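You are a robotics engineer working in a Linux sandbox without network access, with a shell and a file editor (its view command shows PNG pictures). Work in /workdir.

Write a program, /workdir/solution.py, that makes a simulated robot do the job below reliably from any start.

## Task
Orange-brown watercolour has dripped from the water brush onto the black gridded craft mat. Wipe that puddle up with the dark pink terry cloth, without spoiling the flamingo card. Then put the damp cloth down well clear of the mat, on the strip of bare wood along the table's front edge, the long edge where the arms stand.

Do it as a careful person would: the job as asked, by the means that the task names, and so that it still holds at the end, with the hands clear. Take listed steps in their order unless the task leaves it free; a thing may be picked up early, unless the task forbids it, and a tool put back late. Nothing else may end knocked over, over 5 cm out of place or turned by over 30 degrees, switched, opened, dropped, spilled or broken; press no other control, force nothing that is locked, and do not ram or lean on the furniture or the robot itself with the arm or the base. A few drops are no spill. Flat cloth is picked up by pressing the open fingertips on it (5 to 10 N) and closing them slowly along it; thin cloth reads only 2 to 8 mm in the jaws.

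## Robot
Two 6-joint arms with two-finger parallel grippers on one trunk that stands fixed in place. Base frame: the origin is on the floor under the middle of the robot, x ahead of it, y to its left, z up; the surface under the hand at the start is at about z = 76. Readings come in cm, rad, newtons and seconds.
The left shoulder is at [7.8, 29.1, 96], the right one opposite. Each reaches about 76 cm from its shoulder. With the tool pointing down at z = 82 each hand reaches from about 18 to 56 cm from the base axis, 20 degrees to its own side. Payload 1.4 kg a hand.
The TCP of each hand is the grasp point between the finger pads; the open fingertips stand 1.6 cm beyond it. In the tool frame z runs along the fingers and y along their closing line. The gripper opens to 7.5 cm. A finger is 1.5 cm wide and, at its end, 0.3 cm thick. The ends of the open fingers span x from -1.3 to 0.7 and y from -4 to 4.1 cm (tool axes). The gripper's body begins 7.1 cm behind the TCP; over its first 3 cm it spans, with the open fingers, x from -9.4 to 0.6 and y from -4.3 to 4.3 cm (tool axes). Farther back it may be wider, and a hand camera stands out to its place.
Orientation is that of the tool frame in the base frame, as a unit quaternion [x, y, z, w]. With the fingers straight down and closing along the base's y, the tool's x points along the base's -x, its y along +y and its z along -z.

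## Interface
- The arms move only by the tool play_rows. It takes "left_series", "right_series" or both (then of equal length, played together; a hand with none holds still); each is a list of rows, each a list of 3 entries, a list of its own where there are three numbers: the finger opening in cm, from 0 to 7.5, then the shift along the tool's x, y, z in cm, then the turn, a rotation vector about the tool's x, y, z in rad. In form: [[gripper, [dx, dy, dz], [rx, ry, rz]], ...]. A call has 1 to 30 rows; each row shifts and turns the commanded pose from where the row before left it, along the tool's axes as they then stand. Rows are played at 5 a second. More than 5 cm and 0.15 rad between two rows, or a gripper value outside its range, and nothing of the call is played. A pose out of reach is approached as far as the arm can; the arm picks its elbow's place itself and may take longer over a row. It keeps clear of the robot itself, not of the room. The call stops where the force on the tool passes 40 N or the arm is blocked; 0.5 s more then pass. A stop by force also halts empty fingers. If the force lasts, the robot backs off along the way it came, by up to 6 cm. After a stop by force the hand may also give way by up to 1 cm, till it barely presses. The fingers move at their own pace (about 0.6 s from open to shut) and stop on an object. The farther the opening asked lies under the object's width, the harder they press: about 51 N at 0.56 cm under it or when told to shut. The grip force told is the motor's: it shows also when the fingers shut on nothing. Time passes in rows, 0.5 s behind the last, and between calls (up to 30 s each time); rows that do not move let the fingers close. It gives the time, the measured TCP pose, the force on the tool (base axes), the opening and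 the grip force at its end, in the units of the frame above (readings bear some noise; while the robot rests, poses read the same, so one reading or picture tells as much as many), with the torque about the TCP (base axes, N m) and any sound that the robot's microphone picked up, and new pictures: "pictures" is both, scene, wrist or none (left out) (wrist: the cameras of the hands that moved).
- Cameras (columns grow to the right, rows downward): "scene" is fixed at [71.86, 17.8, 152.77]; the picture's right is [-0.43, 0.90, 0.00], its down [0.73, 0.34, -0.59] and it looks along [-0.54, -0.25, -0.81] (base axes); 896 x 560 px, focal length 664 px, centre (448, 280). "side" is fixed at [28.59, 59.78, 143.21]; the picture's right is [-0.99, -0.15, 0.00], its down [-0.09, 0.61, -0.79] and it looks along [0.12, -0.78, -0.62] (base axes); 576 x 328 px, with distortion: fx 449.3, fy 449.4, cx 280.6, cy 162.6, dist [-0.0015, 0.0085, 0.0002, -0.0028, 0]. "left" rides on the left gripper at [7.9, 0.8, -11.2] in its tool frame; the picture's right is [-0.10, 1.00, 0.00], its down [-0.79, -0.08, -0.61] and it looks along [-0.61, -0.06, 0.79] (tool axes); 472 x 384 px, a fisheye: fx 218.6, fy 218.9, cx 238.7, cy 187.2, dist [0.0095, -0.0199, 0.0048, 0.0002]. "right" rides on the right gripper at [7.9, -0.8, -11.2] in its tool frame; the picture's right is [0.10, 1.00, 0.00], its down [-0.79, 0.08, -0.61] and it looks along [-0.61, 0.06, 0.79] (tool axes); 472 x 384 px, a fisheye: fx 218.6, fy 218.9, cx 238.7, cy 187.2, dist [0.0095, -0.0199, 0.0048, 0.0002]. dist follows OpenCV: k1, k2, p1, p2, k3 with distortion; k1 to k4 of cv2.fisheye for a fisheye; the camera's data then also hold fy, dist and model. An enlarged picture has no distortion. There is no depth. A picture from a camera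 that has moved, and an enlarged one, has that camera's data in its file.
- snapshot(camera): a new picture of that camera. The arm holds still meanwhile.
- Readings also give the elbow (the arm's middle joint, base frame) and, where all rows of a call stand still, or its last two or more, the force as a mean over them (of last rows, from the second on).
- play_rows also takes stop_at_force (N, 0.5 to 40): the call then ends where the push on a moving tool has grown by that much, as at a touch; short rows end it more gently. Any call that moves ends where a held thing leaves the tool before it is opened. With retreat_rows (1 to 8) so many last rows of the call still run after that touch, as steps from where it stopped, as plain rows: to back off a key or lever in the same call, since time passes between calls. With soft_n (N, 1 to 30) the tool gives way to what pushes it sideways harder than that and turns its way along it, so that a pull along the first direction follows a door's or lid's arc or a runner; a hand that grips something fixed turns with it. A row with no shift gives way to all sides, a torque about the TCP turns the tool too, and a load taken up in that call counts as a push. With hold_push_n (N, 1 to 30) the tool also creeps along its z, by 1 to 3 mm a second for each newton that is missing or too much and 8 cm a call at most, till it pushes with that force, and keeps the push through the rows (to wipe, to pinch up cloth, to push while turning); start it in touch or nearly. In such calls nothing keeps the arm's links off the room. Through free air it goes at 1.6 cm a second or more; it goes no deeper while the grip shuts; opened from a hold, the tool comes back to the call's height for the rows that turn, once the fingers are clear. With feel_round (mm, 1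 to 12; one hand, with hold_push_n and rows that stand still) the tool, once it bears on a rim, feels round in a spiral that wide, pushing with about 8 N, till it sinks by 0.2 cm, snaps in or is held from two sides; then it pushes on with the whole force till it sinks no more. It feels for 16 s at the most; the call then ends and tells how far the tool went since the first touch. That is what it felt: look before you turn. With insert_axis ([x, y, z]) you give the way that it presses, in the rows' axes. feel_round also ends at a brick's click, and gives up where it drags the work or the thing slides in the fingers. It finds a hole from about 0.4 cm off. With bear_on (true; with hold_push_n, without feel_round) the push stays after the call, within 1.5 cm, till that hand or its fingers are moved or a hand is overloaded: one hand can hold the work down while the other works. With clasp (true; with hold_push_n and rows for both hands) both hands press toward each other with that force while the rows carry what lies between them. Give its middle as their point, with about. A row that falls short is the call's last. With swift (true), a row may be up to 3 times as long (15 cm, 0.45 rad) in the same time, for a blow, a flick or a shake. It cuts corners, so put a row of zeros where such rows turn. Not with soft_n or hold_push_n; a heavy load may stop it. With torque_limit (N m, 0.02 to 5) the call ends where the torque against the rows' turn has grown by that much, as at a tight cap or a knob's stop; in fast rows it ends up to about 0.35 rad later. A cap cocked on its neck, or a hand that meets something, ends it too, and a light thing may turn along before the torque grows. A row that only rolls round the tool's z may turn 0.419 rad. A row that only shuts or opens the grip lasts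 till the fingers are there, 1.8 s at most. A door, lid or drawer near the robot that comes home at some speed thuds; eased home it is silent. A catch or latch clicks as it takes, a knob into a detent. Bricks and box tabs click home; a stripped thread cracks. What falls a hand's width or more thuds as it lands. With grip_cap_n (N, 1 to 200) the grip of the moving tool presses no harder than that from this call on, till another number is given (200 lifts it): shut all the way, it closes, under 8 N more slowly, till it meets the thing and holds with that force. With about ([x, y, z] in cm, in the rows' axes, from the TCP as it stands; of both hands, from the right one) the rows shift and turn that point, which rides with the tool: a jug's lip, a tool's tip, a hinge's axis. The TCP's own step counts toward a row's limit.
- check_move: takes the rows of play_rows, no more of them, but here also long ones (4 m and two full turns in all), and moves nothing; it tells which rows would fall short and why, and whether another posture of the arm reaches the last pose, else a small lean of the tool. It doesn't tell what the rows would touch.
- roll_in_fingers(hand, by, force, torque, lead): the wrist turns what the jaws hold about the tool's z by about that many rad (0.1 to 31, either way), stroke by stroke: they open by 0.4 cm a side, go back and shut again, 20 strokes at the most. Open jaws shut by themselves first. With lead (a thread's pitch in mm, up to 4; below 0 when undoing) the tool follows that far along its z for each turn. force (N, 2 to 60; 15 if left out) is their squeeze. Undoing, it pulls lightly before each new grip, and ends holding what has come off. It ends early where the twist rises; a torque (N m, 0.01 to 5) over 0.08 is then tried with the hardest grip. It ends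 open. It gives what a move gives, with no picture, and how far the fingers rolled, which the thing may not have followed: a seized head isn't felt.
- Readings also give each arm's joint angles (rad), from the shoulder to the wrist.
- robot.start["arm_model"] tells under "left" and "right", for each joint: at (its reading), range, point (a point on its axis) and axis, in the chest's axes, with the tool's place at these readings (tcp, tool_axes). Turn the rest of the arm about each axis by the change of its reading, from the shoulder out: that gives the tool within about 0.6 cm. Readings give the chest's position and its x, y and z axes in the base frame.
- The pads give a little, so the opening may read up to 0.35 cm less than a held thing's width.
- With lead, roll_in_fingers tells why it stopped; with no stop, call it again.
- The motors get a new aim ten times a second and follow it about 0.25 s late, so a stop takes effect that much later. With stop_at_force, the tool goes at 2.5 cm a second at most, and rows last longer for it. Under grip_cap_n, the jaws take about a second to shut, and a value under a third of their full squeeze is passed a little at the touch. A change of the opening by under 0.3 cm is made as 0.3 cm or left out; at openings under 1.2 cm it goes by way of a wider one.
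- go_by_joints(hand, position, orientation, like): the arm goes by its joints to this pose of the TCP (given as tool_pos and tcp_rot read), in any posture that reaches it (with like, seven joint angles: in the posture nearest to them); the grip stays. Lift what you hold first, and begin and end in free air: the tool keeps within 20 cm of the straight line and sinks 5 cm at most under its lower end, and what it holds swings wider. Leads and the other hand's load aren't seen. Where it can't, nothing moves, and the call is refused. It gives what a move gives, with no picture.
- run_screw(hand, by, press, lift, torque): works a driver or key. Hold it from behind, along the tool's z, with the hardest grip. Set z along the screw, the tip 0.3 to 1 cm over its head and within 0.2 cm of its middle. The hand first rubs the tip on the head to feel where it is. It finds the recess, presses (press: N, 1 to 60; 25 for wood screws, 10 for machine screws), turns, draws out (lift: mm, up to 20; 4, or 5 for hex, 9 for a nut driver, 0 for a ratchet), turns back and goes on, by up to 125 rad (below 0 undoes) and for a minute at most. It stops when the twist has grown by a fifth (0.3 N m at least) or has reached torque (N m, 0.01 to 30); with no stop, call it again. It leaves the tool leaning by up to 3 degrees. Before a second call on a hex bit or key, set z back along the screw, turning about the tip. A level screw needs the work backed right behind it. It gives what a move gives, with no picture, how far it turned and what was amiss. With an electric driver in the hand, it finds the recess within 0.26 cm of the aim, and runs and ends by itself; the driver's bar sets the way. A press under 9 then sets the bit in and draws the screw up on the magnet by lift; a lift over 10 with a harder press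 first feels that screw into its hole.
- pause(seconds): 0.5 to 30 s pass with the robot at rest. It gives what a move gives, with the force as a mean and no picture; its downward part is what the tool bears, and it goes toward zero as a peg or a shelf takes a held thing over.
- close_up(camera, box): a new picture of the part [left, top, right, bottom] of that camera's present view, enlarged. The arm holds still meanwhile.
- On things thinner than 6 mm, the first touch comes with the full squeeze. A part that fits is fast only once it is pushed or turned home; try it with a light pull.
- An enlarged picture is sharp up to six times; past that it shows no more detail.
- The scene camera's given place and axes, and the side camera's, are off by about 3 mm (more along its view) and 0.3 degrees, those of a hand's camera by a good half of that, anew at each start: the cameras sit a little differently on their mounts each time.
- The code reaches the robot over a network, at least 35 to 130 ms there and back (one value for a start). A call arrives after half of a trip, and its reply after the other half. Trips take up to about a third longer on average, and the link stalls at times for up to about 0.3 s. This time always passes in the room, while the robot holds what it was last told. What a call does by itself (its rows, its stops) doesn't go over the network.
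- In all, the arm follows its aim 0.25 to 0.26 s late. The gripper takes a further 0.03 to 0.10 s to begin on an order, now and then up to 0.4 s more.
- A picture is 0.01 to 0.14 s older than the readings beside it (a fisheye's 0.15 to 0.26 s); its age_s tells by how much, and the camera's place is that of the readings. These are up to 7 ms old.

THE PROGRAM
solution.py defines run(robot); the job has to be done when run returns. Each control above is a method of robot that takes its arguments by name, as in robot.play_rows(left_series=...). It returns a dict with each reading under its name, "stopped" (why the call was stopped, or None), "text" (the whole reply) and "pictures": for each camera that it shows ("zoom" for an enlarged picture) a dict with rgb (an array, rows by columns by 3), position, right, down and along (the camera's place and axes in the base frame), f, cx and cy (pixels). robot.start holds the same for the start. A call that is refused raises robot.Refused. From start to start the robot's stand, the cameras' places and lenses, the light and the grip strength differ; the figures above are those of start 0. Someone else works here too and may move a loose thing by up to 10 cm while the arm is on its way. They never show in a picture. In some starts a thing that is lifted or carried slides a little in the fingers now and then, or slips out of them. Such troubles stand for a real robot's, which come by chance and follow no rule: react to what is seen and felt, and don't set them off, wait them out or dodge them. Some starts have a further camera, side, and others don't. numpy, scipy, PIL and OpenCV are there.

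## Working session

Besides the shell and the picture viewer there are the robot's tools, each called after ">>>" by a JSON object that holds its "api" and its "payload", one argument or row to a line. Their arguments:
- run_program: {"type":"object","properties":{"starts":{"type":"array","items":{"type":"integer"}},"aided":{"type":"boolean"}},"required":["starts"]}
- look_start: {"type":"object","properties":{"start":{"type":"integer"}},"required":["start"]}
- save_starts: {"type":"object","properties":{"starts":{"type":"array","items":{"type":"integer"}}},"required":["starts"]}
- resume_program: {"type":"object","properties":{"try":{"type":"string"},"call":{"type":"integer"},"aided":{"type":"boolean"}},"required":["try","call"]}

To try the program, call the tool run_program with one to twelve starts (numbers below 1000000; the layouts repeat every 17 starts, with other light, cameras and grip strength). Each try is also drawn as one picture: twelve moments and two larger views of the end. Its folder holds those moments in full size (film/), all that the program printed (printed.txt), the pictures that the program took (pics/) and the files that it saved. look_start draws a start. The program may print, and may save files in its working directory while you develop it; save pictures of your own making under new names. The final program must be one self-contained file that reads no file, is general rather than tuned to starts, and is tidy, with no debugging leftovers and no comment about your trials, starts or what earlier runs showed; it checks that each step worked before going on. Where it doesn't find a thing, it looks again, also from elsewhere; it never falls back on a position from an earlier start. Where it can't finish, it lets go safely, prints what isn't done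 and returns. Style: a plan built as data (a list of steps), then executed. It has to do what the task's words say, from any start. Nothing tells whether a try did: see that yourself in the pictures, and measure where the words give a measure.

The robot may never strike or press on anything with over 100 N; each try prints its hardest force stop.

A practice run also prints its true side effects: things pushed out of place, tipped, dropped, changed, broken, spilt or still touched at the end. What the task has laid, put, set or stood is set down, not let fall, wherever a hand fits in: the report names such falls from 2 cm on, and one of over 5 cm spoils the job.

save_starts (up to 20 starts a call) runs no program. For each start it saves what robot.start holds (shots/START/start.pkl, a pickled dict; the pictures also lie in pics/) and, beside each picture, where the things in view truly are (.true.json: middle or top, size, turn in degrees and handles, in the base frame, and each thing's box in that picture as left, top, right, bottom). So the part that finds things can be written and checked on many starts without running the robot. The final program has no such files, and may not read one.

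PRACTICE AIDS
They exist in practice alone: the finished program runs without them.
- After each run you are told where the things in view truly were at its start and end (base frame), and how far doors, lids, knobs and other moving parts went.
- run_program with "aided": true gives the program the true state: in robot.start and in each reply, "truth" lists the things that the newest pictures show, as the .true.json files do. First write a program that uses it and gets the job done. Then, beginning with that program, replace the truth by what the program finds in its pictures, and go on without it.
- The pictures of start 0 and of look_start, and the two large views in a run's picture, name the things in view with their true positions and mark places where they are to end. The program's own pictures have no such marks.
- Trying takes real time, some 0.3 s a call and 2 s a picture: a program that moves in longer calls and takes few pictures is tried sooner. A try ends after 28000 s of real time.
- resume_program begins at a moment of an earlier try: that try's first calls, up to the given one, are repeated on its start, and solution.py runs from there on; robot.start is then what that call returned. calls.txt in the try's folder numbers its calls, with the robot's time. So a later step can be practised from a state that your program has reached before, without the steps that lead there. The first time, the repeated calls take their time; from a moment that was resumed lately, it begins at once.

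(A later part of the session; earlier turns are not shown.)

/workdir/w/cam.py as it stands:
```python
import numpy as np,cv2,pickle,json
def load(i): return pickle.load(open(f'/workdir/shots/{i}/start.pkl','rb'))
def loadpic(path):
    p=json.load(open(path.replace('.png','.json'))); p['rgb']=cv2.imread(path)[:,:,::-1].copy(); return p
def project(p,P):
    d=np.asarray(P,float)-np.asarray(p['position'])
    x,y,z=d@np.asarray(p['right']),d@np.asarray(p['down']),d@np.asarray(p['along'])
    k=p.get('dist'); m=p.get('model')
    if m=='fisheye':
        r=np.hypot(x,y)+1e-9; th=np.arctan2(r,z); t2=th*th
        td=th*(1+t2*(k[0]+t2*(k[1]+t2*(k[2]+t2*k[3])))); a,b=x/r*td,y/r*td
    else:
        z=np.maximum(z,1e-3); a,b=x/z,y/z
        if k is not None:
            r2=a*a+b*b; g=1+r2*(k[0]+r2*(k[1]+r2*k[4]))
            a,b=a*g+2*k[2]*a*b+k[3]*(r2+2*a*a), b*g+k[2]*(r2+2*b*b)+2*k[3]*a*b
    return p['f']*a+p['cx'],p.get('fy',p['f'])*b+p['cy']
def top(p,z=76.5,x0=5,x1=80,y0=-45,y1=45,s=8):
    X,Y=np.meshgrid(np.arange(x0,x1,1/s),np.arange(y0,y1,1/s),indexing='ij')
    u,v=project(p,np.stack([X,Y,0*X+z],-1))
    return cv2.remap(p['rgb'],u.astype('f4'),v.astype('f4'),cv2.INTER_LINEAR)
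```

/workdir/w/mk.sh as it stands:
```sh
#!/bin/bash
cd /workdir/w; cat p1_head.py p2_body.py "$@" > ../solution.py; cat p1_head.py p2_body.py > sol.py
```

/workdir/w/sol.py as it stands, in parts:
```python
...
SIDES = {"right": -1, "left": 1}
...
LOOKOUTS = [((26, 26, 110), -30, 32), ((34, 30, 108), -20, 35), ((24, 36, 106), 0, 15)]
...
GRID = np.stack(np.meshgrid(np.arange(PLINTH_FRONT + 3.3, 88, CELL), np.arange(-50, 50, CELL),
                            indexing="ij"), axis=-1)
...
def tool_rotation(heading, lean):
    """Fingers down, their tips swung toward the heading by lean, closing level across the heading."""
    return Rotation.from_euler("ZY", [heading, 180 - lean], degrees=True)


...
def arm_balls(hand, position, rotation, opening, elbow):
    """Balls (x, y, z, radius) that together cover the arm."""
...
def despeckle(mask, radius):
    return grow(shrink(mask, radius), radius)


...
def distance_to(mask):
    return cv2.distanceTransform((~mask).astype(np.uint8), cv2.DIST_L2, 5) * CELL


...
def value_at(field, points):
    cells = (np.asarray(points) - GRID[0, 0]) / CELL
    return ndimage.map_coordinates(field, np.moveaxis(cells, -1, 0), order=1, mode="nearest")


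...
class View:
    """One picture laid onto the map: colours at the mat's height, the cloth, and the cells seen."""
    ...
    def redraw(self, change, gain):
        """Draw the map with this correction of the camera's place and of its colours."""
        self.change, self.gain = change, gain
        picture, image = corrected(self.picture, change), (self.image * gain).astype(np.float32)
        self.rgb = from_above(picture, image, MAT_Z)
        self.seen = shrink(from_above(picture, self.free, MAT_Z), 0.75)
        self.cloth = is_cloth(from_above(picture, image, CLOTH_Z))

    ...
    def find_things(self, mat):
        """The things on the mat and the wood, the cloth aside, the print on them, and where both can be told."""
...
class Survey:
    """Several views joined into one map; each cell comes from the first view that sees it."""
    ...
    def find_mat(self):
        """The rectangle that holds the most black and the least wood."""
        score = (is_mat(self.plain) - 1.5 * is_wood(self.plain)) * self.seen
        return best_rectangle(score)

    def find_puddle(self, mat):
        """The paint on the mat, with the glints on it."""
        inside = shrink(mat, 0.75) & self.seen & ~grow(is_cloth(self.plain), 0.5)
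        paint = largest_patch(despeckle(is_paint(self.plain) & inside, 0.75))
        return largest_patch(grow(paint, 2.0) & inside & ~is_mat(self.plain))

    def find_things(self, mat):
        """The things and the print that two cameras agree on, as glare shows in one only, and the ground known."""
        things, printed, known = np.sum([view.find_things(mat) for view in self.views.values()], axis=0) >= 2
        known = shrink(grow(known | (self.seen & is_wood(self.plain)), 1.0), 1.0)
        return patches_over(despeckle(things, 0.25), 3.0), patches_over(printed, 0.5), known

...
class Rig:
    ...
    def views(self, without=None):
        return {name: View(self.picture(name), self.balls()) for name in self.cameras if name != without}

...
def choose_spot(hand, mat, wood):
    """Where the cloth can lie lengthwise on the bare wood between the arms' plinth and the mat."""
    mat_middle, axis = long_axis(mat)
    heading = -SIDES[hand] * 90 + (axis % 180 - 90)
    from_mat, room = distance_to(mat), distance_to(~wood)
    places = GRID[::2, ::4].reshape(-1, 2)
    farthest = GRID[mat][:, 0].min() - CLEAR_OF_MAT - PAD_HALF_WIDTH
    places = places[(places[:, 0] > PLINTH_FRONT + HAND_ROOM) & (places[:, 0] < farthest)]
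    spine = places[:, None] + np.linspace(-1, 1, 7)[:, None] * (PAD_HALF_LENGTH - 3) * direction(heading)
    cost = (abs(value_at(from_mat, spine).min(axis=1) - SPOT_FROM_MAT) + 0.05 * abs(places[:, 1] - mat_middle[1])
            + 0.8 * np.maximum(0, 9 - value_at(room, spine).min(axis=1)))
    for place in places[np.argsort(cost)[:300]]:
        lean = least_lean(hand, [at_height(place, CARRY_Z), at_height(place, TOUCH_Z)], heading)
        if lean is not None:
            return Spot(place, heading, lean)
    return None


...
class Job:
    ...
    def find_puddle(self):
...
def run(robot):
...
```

View /workdir/runs/018_start808081/film.png

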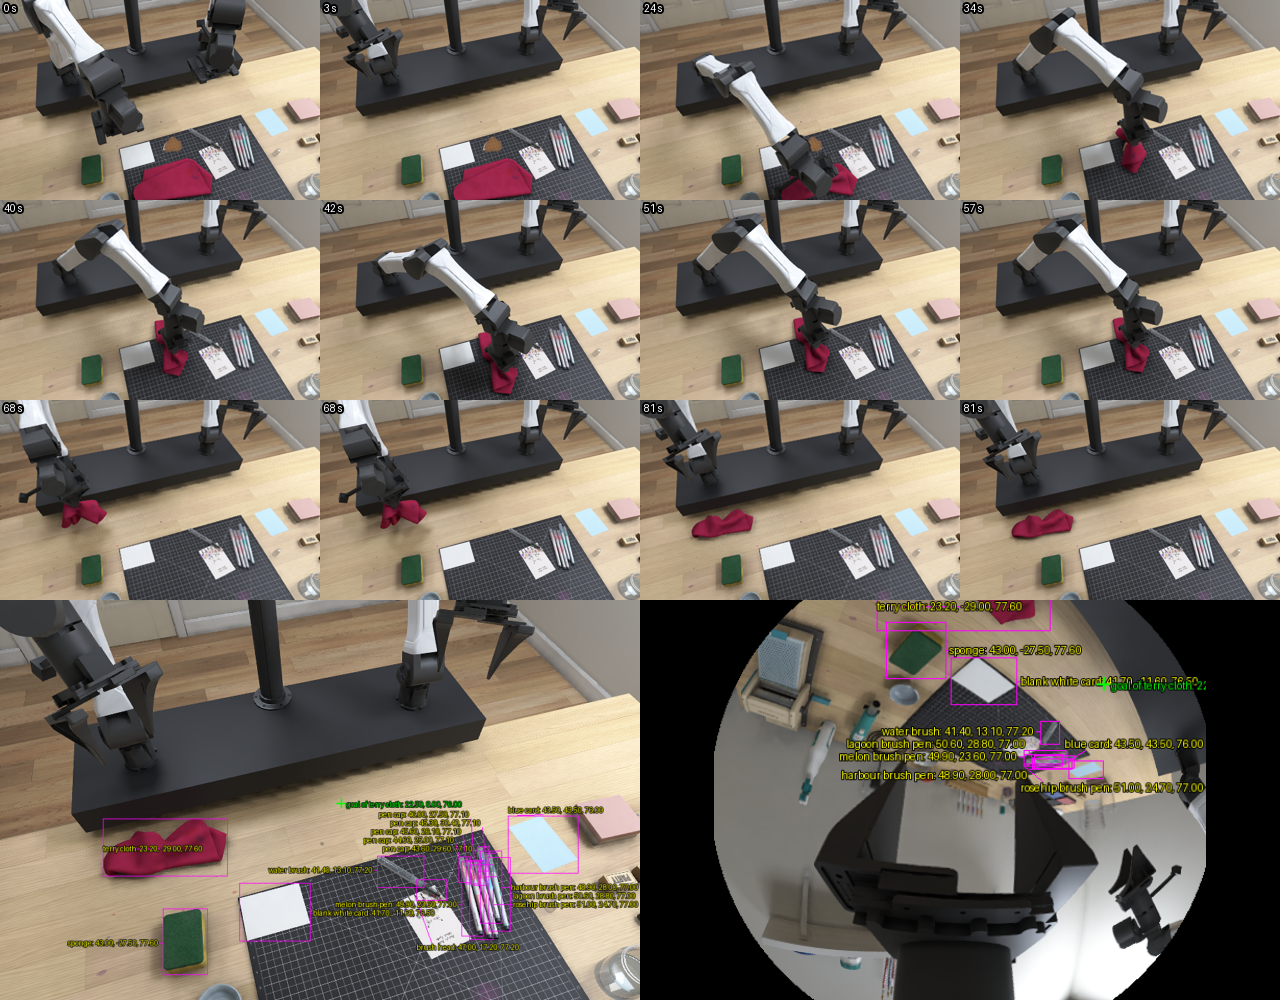

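View /workdir/w/ba18.jpg

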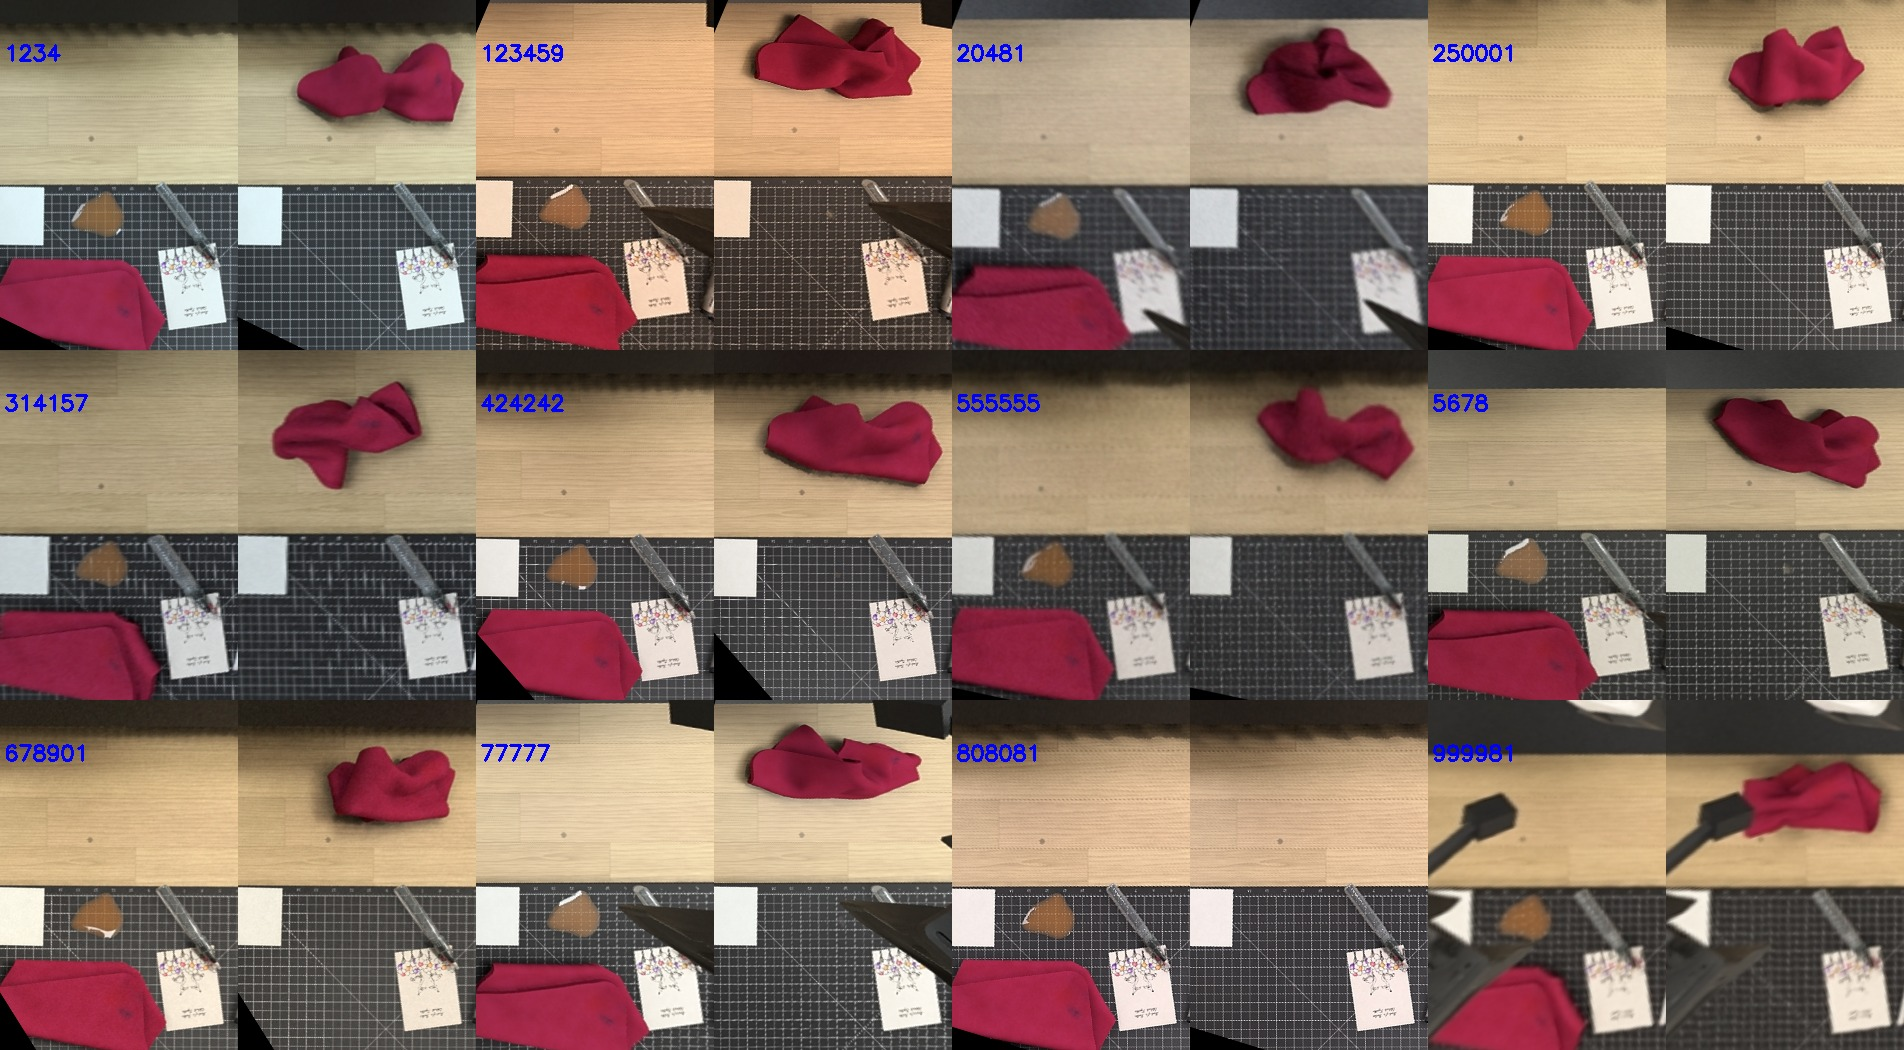

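View /workdir/w/z18.jpg

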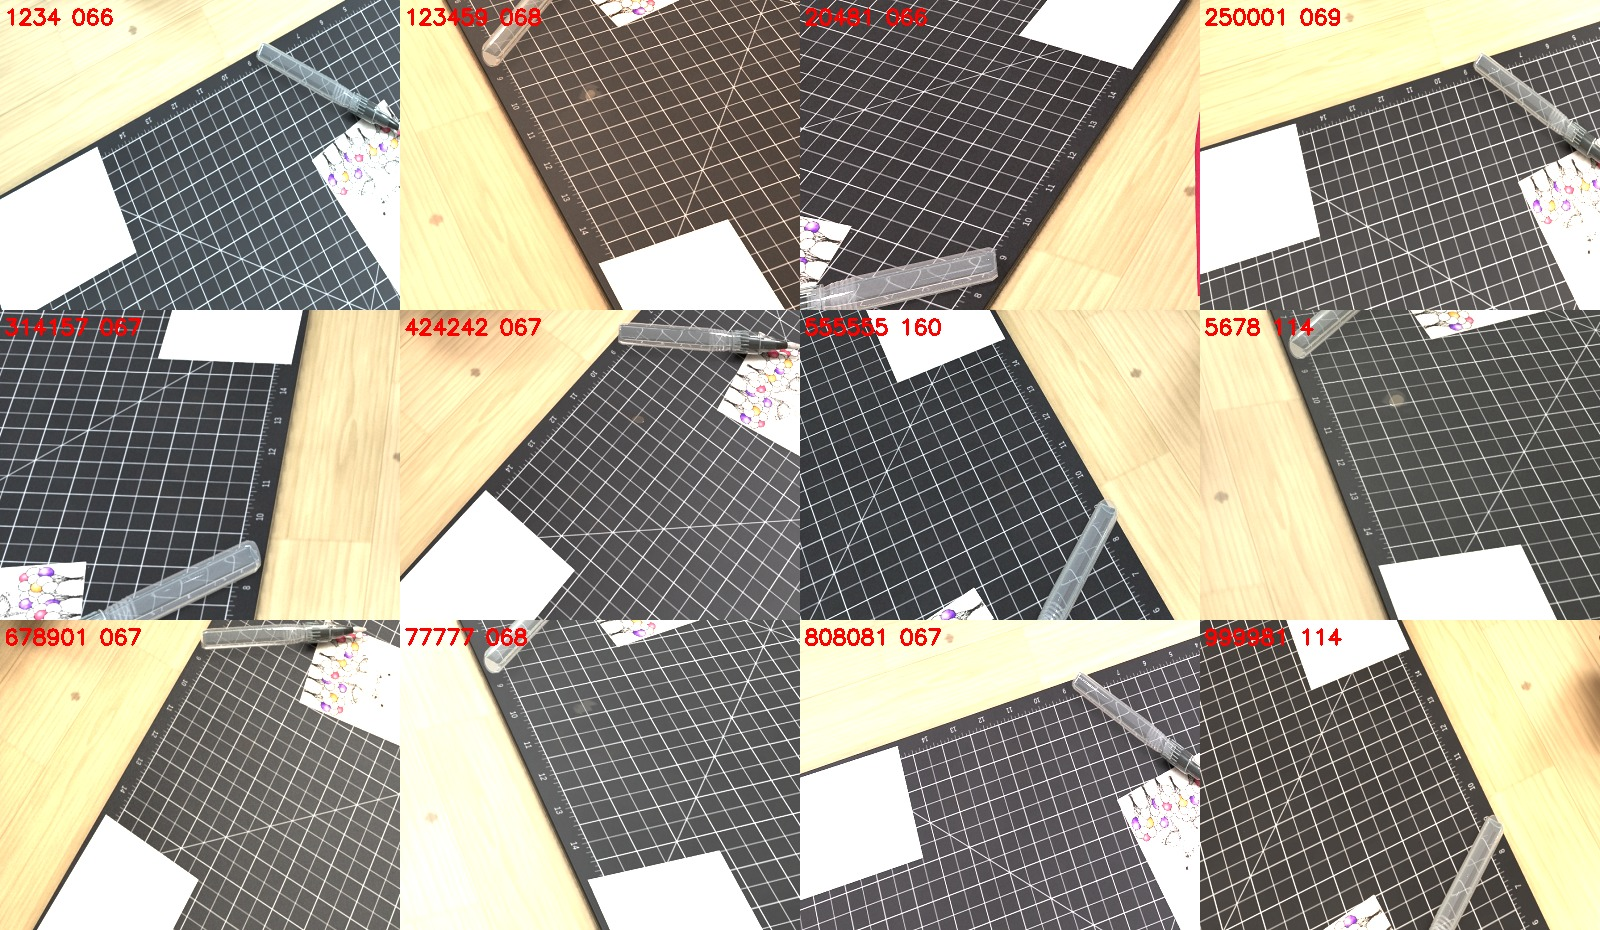

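```bash
cd /workdir/w && cat > gaps.py <<'E'
# gap between the pad and the brush / flamingo card at each stroke's end, from the aligned left camera
import sys,glob,numpy as np,cv2
from cam import loadpic
import sol as S
from multiprocessing import Pool
def pic(f):
    p=loadpic(f)
    for k in ('position','right','down','along'): p[k]=np.array(p[k])
    return p
NB=np.array([[0,0,0,1.]])
def one(d):
    n=int(d.split('start')[1]); m=n%17
    o=np.array([5 if m in (2,5,8,11,13,14,15,16) else 0,-5 if m in (1,4,7,10,12) else 0])
    def poly(P):
        im=np.zeros(S.GRID.shape[:2],np.uint8); cv2.fillPoly(im,[np.round((np.array(P)+o-S.GRID[0,0])/S.CELL)[:,::-1].astype(np.int32)],1); return im>0
    card=S.distance_to(poly([[45.7,18.5],[46.8,10.4],[58,11.9],[56.9,20]]))
    brush=S.distance_to(poly([[37.3,10.4],[48,17.6]]))-0.75
    g=lambda c:sorted(glob.glob(f'{d}/pics/*_{c}.png'))
    sv=S.Survey({c:S.View(pic(g(c)[1]),NB) for c in ('scene','side','left')}); L=sv.views['left']
    pud=S.Survey({'x':L}); pm=pud.find_puddle(sv.find_mat()); off=S.GRID[pm].mean(0)-o-[41.6,2.2] if pm.any() else np.zeros(2)
    fs=g('left'); ids=[int(f.split('/')[-1][:3]) for f in fs]
    out=[];run=[]
    for i,f in enumerate(fs):
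        if i>3 and ((i+1<len(ids) and ids[i+1]-ids[i]==4) or ids[i]-ids[i-1]==4):
            v=S.View(pic(f),NB); v.redraw(L.change,L.gain); c=S.despeckle(v.cloth,.5)
            P=S.GRID[c]-off
            run.append((S.value_at(brush,P).min(),S.value_at(card,P).min()))
        elif run: out.append(run); run=[]
    return '\n'.join(f'{n:7d} off {off.round(1)} brush '+' '.join('%4.1f'%a for a,_ in r)+' | card '+' '.join('%4.1f'%b for _,b in r) for r in out)
if __name__=='__main__':
    ds=sorted(sum((glob.glob(f'/workdir/runs/{r}*') for r in sys.argv[1:]),[]))
    for d in ds: print(one(d),flush=True)
E
python3 gaps.py 017 018
```

```text
     42 off [0.2 0.1] brush  1.2  5.1  2.2  4.6  1.8  4.4  2.0 | card  3.3  4.8  4.6  5.1  3.8  4.8  4.1
     43 off [-0.4  0.2] brush  6.2  5.2  4.5  4.1  4.7  4.6  4.0 | card  4.3  4.3  4.5  4.4  4.5  4.2  4.0
     44 off [-0.1  1.5] brush  2.4  3.4  3.4  4.0  4.0  3.7  3.9 | card  4.0  4.0  4.7  4.2  4.6  3.7  4.5
     45 off [16.5 39.1] brush 41.4 40.4 43.7 42.1 44.2 42.0 43.5 | card 44.1 42.9 47.1 44.5 46.9 43.0 46.1
     46 off [ 0.  -0.7] brush  5.3  5.3  5.4  5.3  5.6  4.4  5.4 | card  4.6  3.9  3.4  4.2  4.1  3.3  4.1
     46 off [ 0.  -0.7] brush  3.3  5.6  4.0  5.6  4.0  5.3  4.7 | card  5.1  5.3  3.6  4.8  3.1  4.5  3.6
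     46 off [ 0.  -0.7] brush  3.3  6.3  2.9  6.6  3.0  6.6  3.5 | card  4.6  4.5  3.4  4.9  3.3  4.9  3.9
     47 off [0.1 0.6] brush  2.4  4.9  2.7  5.1  2.4  4.7  2.7 | card  5.0  3.9  5.0  4.3  4.9  4.4  4.7
     48 off [ 0.  -0.6] brush  3.5  5.7  3.1  5.5  3.7  5.3  2.8 | card  5.2  3.3  4.3  3.1  4.7  3.7  3.8
     51 off [-0.1  0.8] brush  3.5  4.2  2.3  4.9  3.3  3.8  2.8 | card  5.8  5.8  4.6  6.1  4.5  4.8  4.1
     52 off [ 17.7 -17.5] brush  5.3  2.3  5.9  1.4  5.2  1.6  5.6 | card 10.1  4.0 11.2  3.7 11.2  3.7 11.3
     54 off [-0.3  1.1] brush  4.7  5.8  2.9  5.0  2.3  3.9  2.1 | card  4.8  4.1  3.9  4.5  3.2  4.0  3.6
     55 off [-0.4 -0.2] brush  4.0  3.4  4.0  4.4  4.8  4.0  3.8 | card  4.0  4.0  3.4  4.8  4.6  4.5  3.5
     57 off [0.3 0.2] brush  1.0  4.7  2.4  5.9  1.9  5.9  1.7 | card  3.5  4.3  5.5  5.5  5.2  5.6  4.8
   1234 off [-0.3  1. ] brush  1.5  4.3  1.8  4.4  1.7  4.7  2.3 | card  4.3  5.2  4.5  5.5  4.6  5.7  4.3
 123459 off [-0.9 -0.7] brush  4.4  5.8  5.1  4.5  5.4  5.0  4.4 | card  4.4  4.5  3.6  3.3  4.5  4.5  4.7
  20481 off [ 0.7 -0.5] brush  3.0  6.1  3.8  6.5  4.1  6.0  4.7 | card  3.5  2.7  2.8  3.0  4.0  3.0  4.8
 250001 off [-0.2  0.8] brush  1.8  4.1  1.3  4.7  1.9  4.0  1.9 | card  3.4  4.8  3.8  5.6  4.3  5.1  3.8
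 314157 off [-0.1  0.4] brush  1.2  0.7  0.6  1.9  1.0  3.6  0.5 | card  5.7  4.6  6.8  3.9  7.5  4.0  6.8
 424242 off [0.3 0.3] brush  4.6  3.6  3.8  4.4  4.2  4.2  4.4 | card  4.3  3.8  3.6  4.5  3.8  4.7  4.2
 555555 off [-0.3  0.5] brush  2.5  4.7  4.6  4.9  4.6  4.2  4.3 | card  4.3  4.7  4.3  5.1  4.4  4.6  4.3
 555555 off [-0.3  0.5] brush  1.2  5.0  3.7  4.2  3.6  4.0  3.6 | card  4.3  6.5  4.6  5.2  4.0  5.0  3.9
 555555 off [-0.3  0.5] brush  1.7  5.5  5.3  4.9  4.4  4.9  4.6 | card  4.6  5.4  4.6  5.0  3.5  5.2  4.4
   5678 off [-0.2 -0.1] brush  4.8  4.3  5.5  5.0  5.1  4.3  5.8 | card  4.2  3.7  3.9  4.2  3.8  3.5  4.1
   5678 off [-0.2 -0.1] brush  2.2  5.3  4.4  4.9  4.3  5.0  4.5 | card  4.2  5.6  4.0  4.7  3.7  4.7  4.0
 678901 off [0.1 0.3] brush  3.6  5.8  3.1  6.4  3.9  5.8  2.4 | card  3.9  5.1  4.7  6.6  5.9  5.6  4.0
  77777 off [14.2 39. ] brush 40.8 39.8 41.5 40.3 41.7 39.9 42.3 | card 43.4 41.6 44.2 42.0 44.9 41.6 45.7
 808081 off [0.  0.8] brush  2.2  3.8  2.0  4.3  2.5  4.7  2.8 | card  5.1  4.8  3.7  5.3  4.3  5.6  4.4
 999981 off [0.4 0.1] brush  3.1  4.8  1.9  5.2  3.1  5.7  2.9 | card  5.6  3.5  3.3  3.4  4.6  4.2  4.1
 999981 off [0.4 0.1] brush  4.9  6.3  2.8  4.9  2.8  6.2  2.8 | card  4.3  3.6  3.8  3.4  4.8  5.3  5.1
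```

```bash
cd /workdir/w && cat > spots.py <<'E'
import sys,glob,numpy as np,types
from cam import loadpic
src=open('sol.py').read()
def mod(w):
    m=types.ModuleType('m'); exec(src.replace('+ 0.05 * abs(places[:, 1] - mat_middle[1])',f'+ {w} * abs(places[:, 1] - mat_middle[1])'),m.__dict__); return m
A,B=mod(0.05),mod(0.15)
def pic(f):
    p=loadpic(f)
    for k in ('position','right','down','along'): p[k]=np.array(p[k])
    return p
S=A
(x,y,z),h,l=S.LOOKOUTS[0]
balls=np.vstack([S.arm_balls(hd,np.array([x,s*y,z],float),S.tool_rotation(s*h,l),7.5,np.array([-8,s*30,116.])) for hd,s in S.SIDES.items()])
for d in sorted(glob.glob('/workdir/runs/018*')):
    g=lambda c:sorted(glob.glob(f'{d}/pics/*_{c}.png'))
    sv=S.Survey({c:S.View(pic(g(c)[1]),balls) for c in ('scene','side','right','left')})
    mat=sv.find_mat(); things,_,known=sv.find_things(mat); wood=known&~mat&~things
    print(d.split('start')[1],'mat front %.1f'%S.GRID[mat][:,0].min(),[ (m.choose_spot('right',mat,w).place.tolist()) for w in (wood,~mat&~things) for m in (A,B)],'left',B.choose_spot('left',mat,wood).place)
E
python3 spots.py
```

```text
1234 mat front 37.0 [[23.5, 3.0], [23.5, 3.0], [23.5, 3.0], [23.5, 3.0]] left [23.5  3. ]
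123459 mat front 41.2 [[25.0, 6.0], [25.0, 6.0], [25.0, 6.0], [25.0, 6.0]] left [25.  6.]
20481 mat front 42.5 [[26.5, 6.0], [26.5, 6.0], [26.5, 6.0], [26.5, 6.0]] left [26.5  6. ]
250001 mat front 42.8 [[26.5, 6.0], [26.5, 6.0], [26.5, 6.0], [26.5, 6.0]] left [26.5  8. ]
314157 mat front 42.5 [[26.0, 5.0], [26.0, 5.0], [26.0, 5.0], [26.0, 5.0]] left [26.  9.]
424242 mat front 38.0 [[23.5, 3.0], [23.5, 3.0], [23.5, 3.0], [23.5, 3.0]] left [23.5  3. ]
555555 mat front 37.0 [[23.5, 3.0], [23.5, 3.0], [23.5, 3.0], [23.5, 3.0]] left [23.5  3. ]
5678 mat front 37.2 [[23.5, 6.0], [23.5, 6.0], [23.5, 6.0], [23.5, 6.0]] left [23.5  7. ]
678901 mat front 37.8 [[23.5, 6.0], [23.5, 6.0], [23.5, 6.0], [23.5, 6.0]] left [23.5  8. ]
77777 mat front 42.8 [[26.5, 6.0], [26.5, 6.0], [26.5, 6.0], [26.5, 6.0]] left [26.  9.]
808081 mat front 37.5 [[23.5, -30.0], [23.5, 6.0], [23.5, -30.0], [23.5, 6.0]] left [23.5  8. ]
999981 mat front 38.2 [[23.5, 3.0], [23.5, 3.0], [23.5, 3.0], [23.5, 3.0]] left [23.5  3. ]
```

```bash
cd /workdir/w && cp ../solution.py sol_24.py && sed -i 's/+ 0.05 \* abs(places\[:, 1\] - mat_middle\[1\])/+ 0.15 * abs(places[:, 1] - mat_middle[1])/' p1_head.py p2_body.py && ./mk.sh && diff sol_24.py ../solution.py; cd .. && python3 -c "import solution; print('ok')"; md5sum solution.py; python3 -c "print([(n,n%17) for n in (102,103,104,105,106,107,108,109,111,112,117)])"
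```

```text
658c658
<     cost = (abs(value_at(from_mat, spine).min(axis=1) - SPOT_FROM_MAT) + 0.05 * abs(places[:, 1] - mat_middle[1])
---
>     cost = (abs(value_at(from_mat, spine).min(axis=1) - SPOT_FROM_MAT) + 0.15 * abs(places[:, 1] - mat_middle[1])
ok
d382befaf19b9865baa327435575a3cb  solution.py
[(102, 0), (103, 1), (104, 2), (105, 3), (106, 4), (107, 5), (108, 6), (109, 7), (111, 9), (112, 10), (117, 15)]
```

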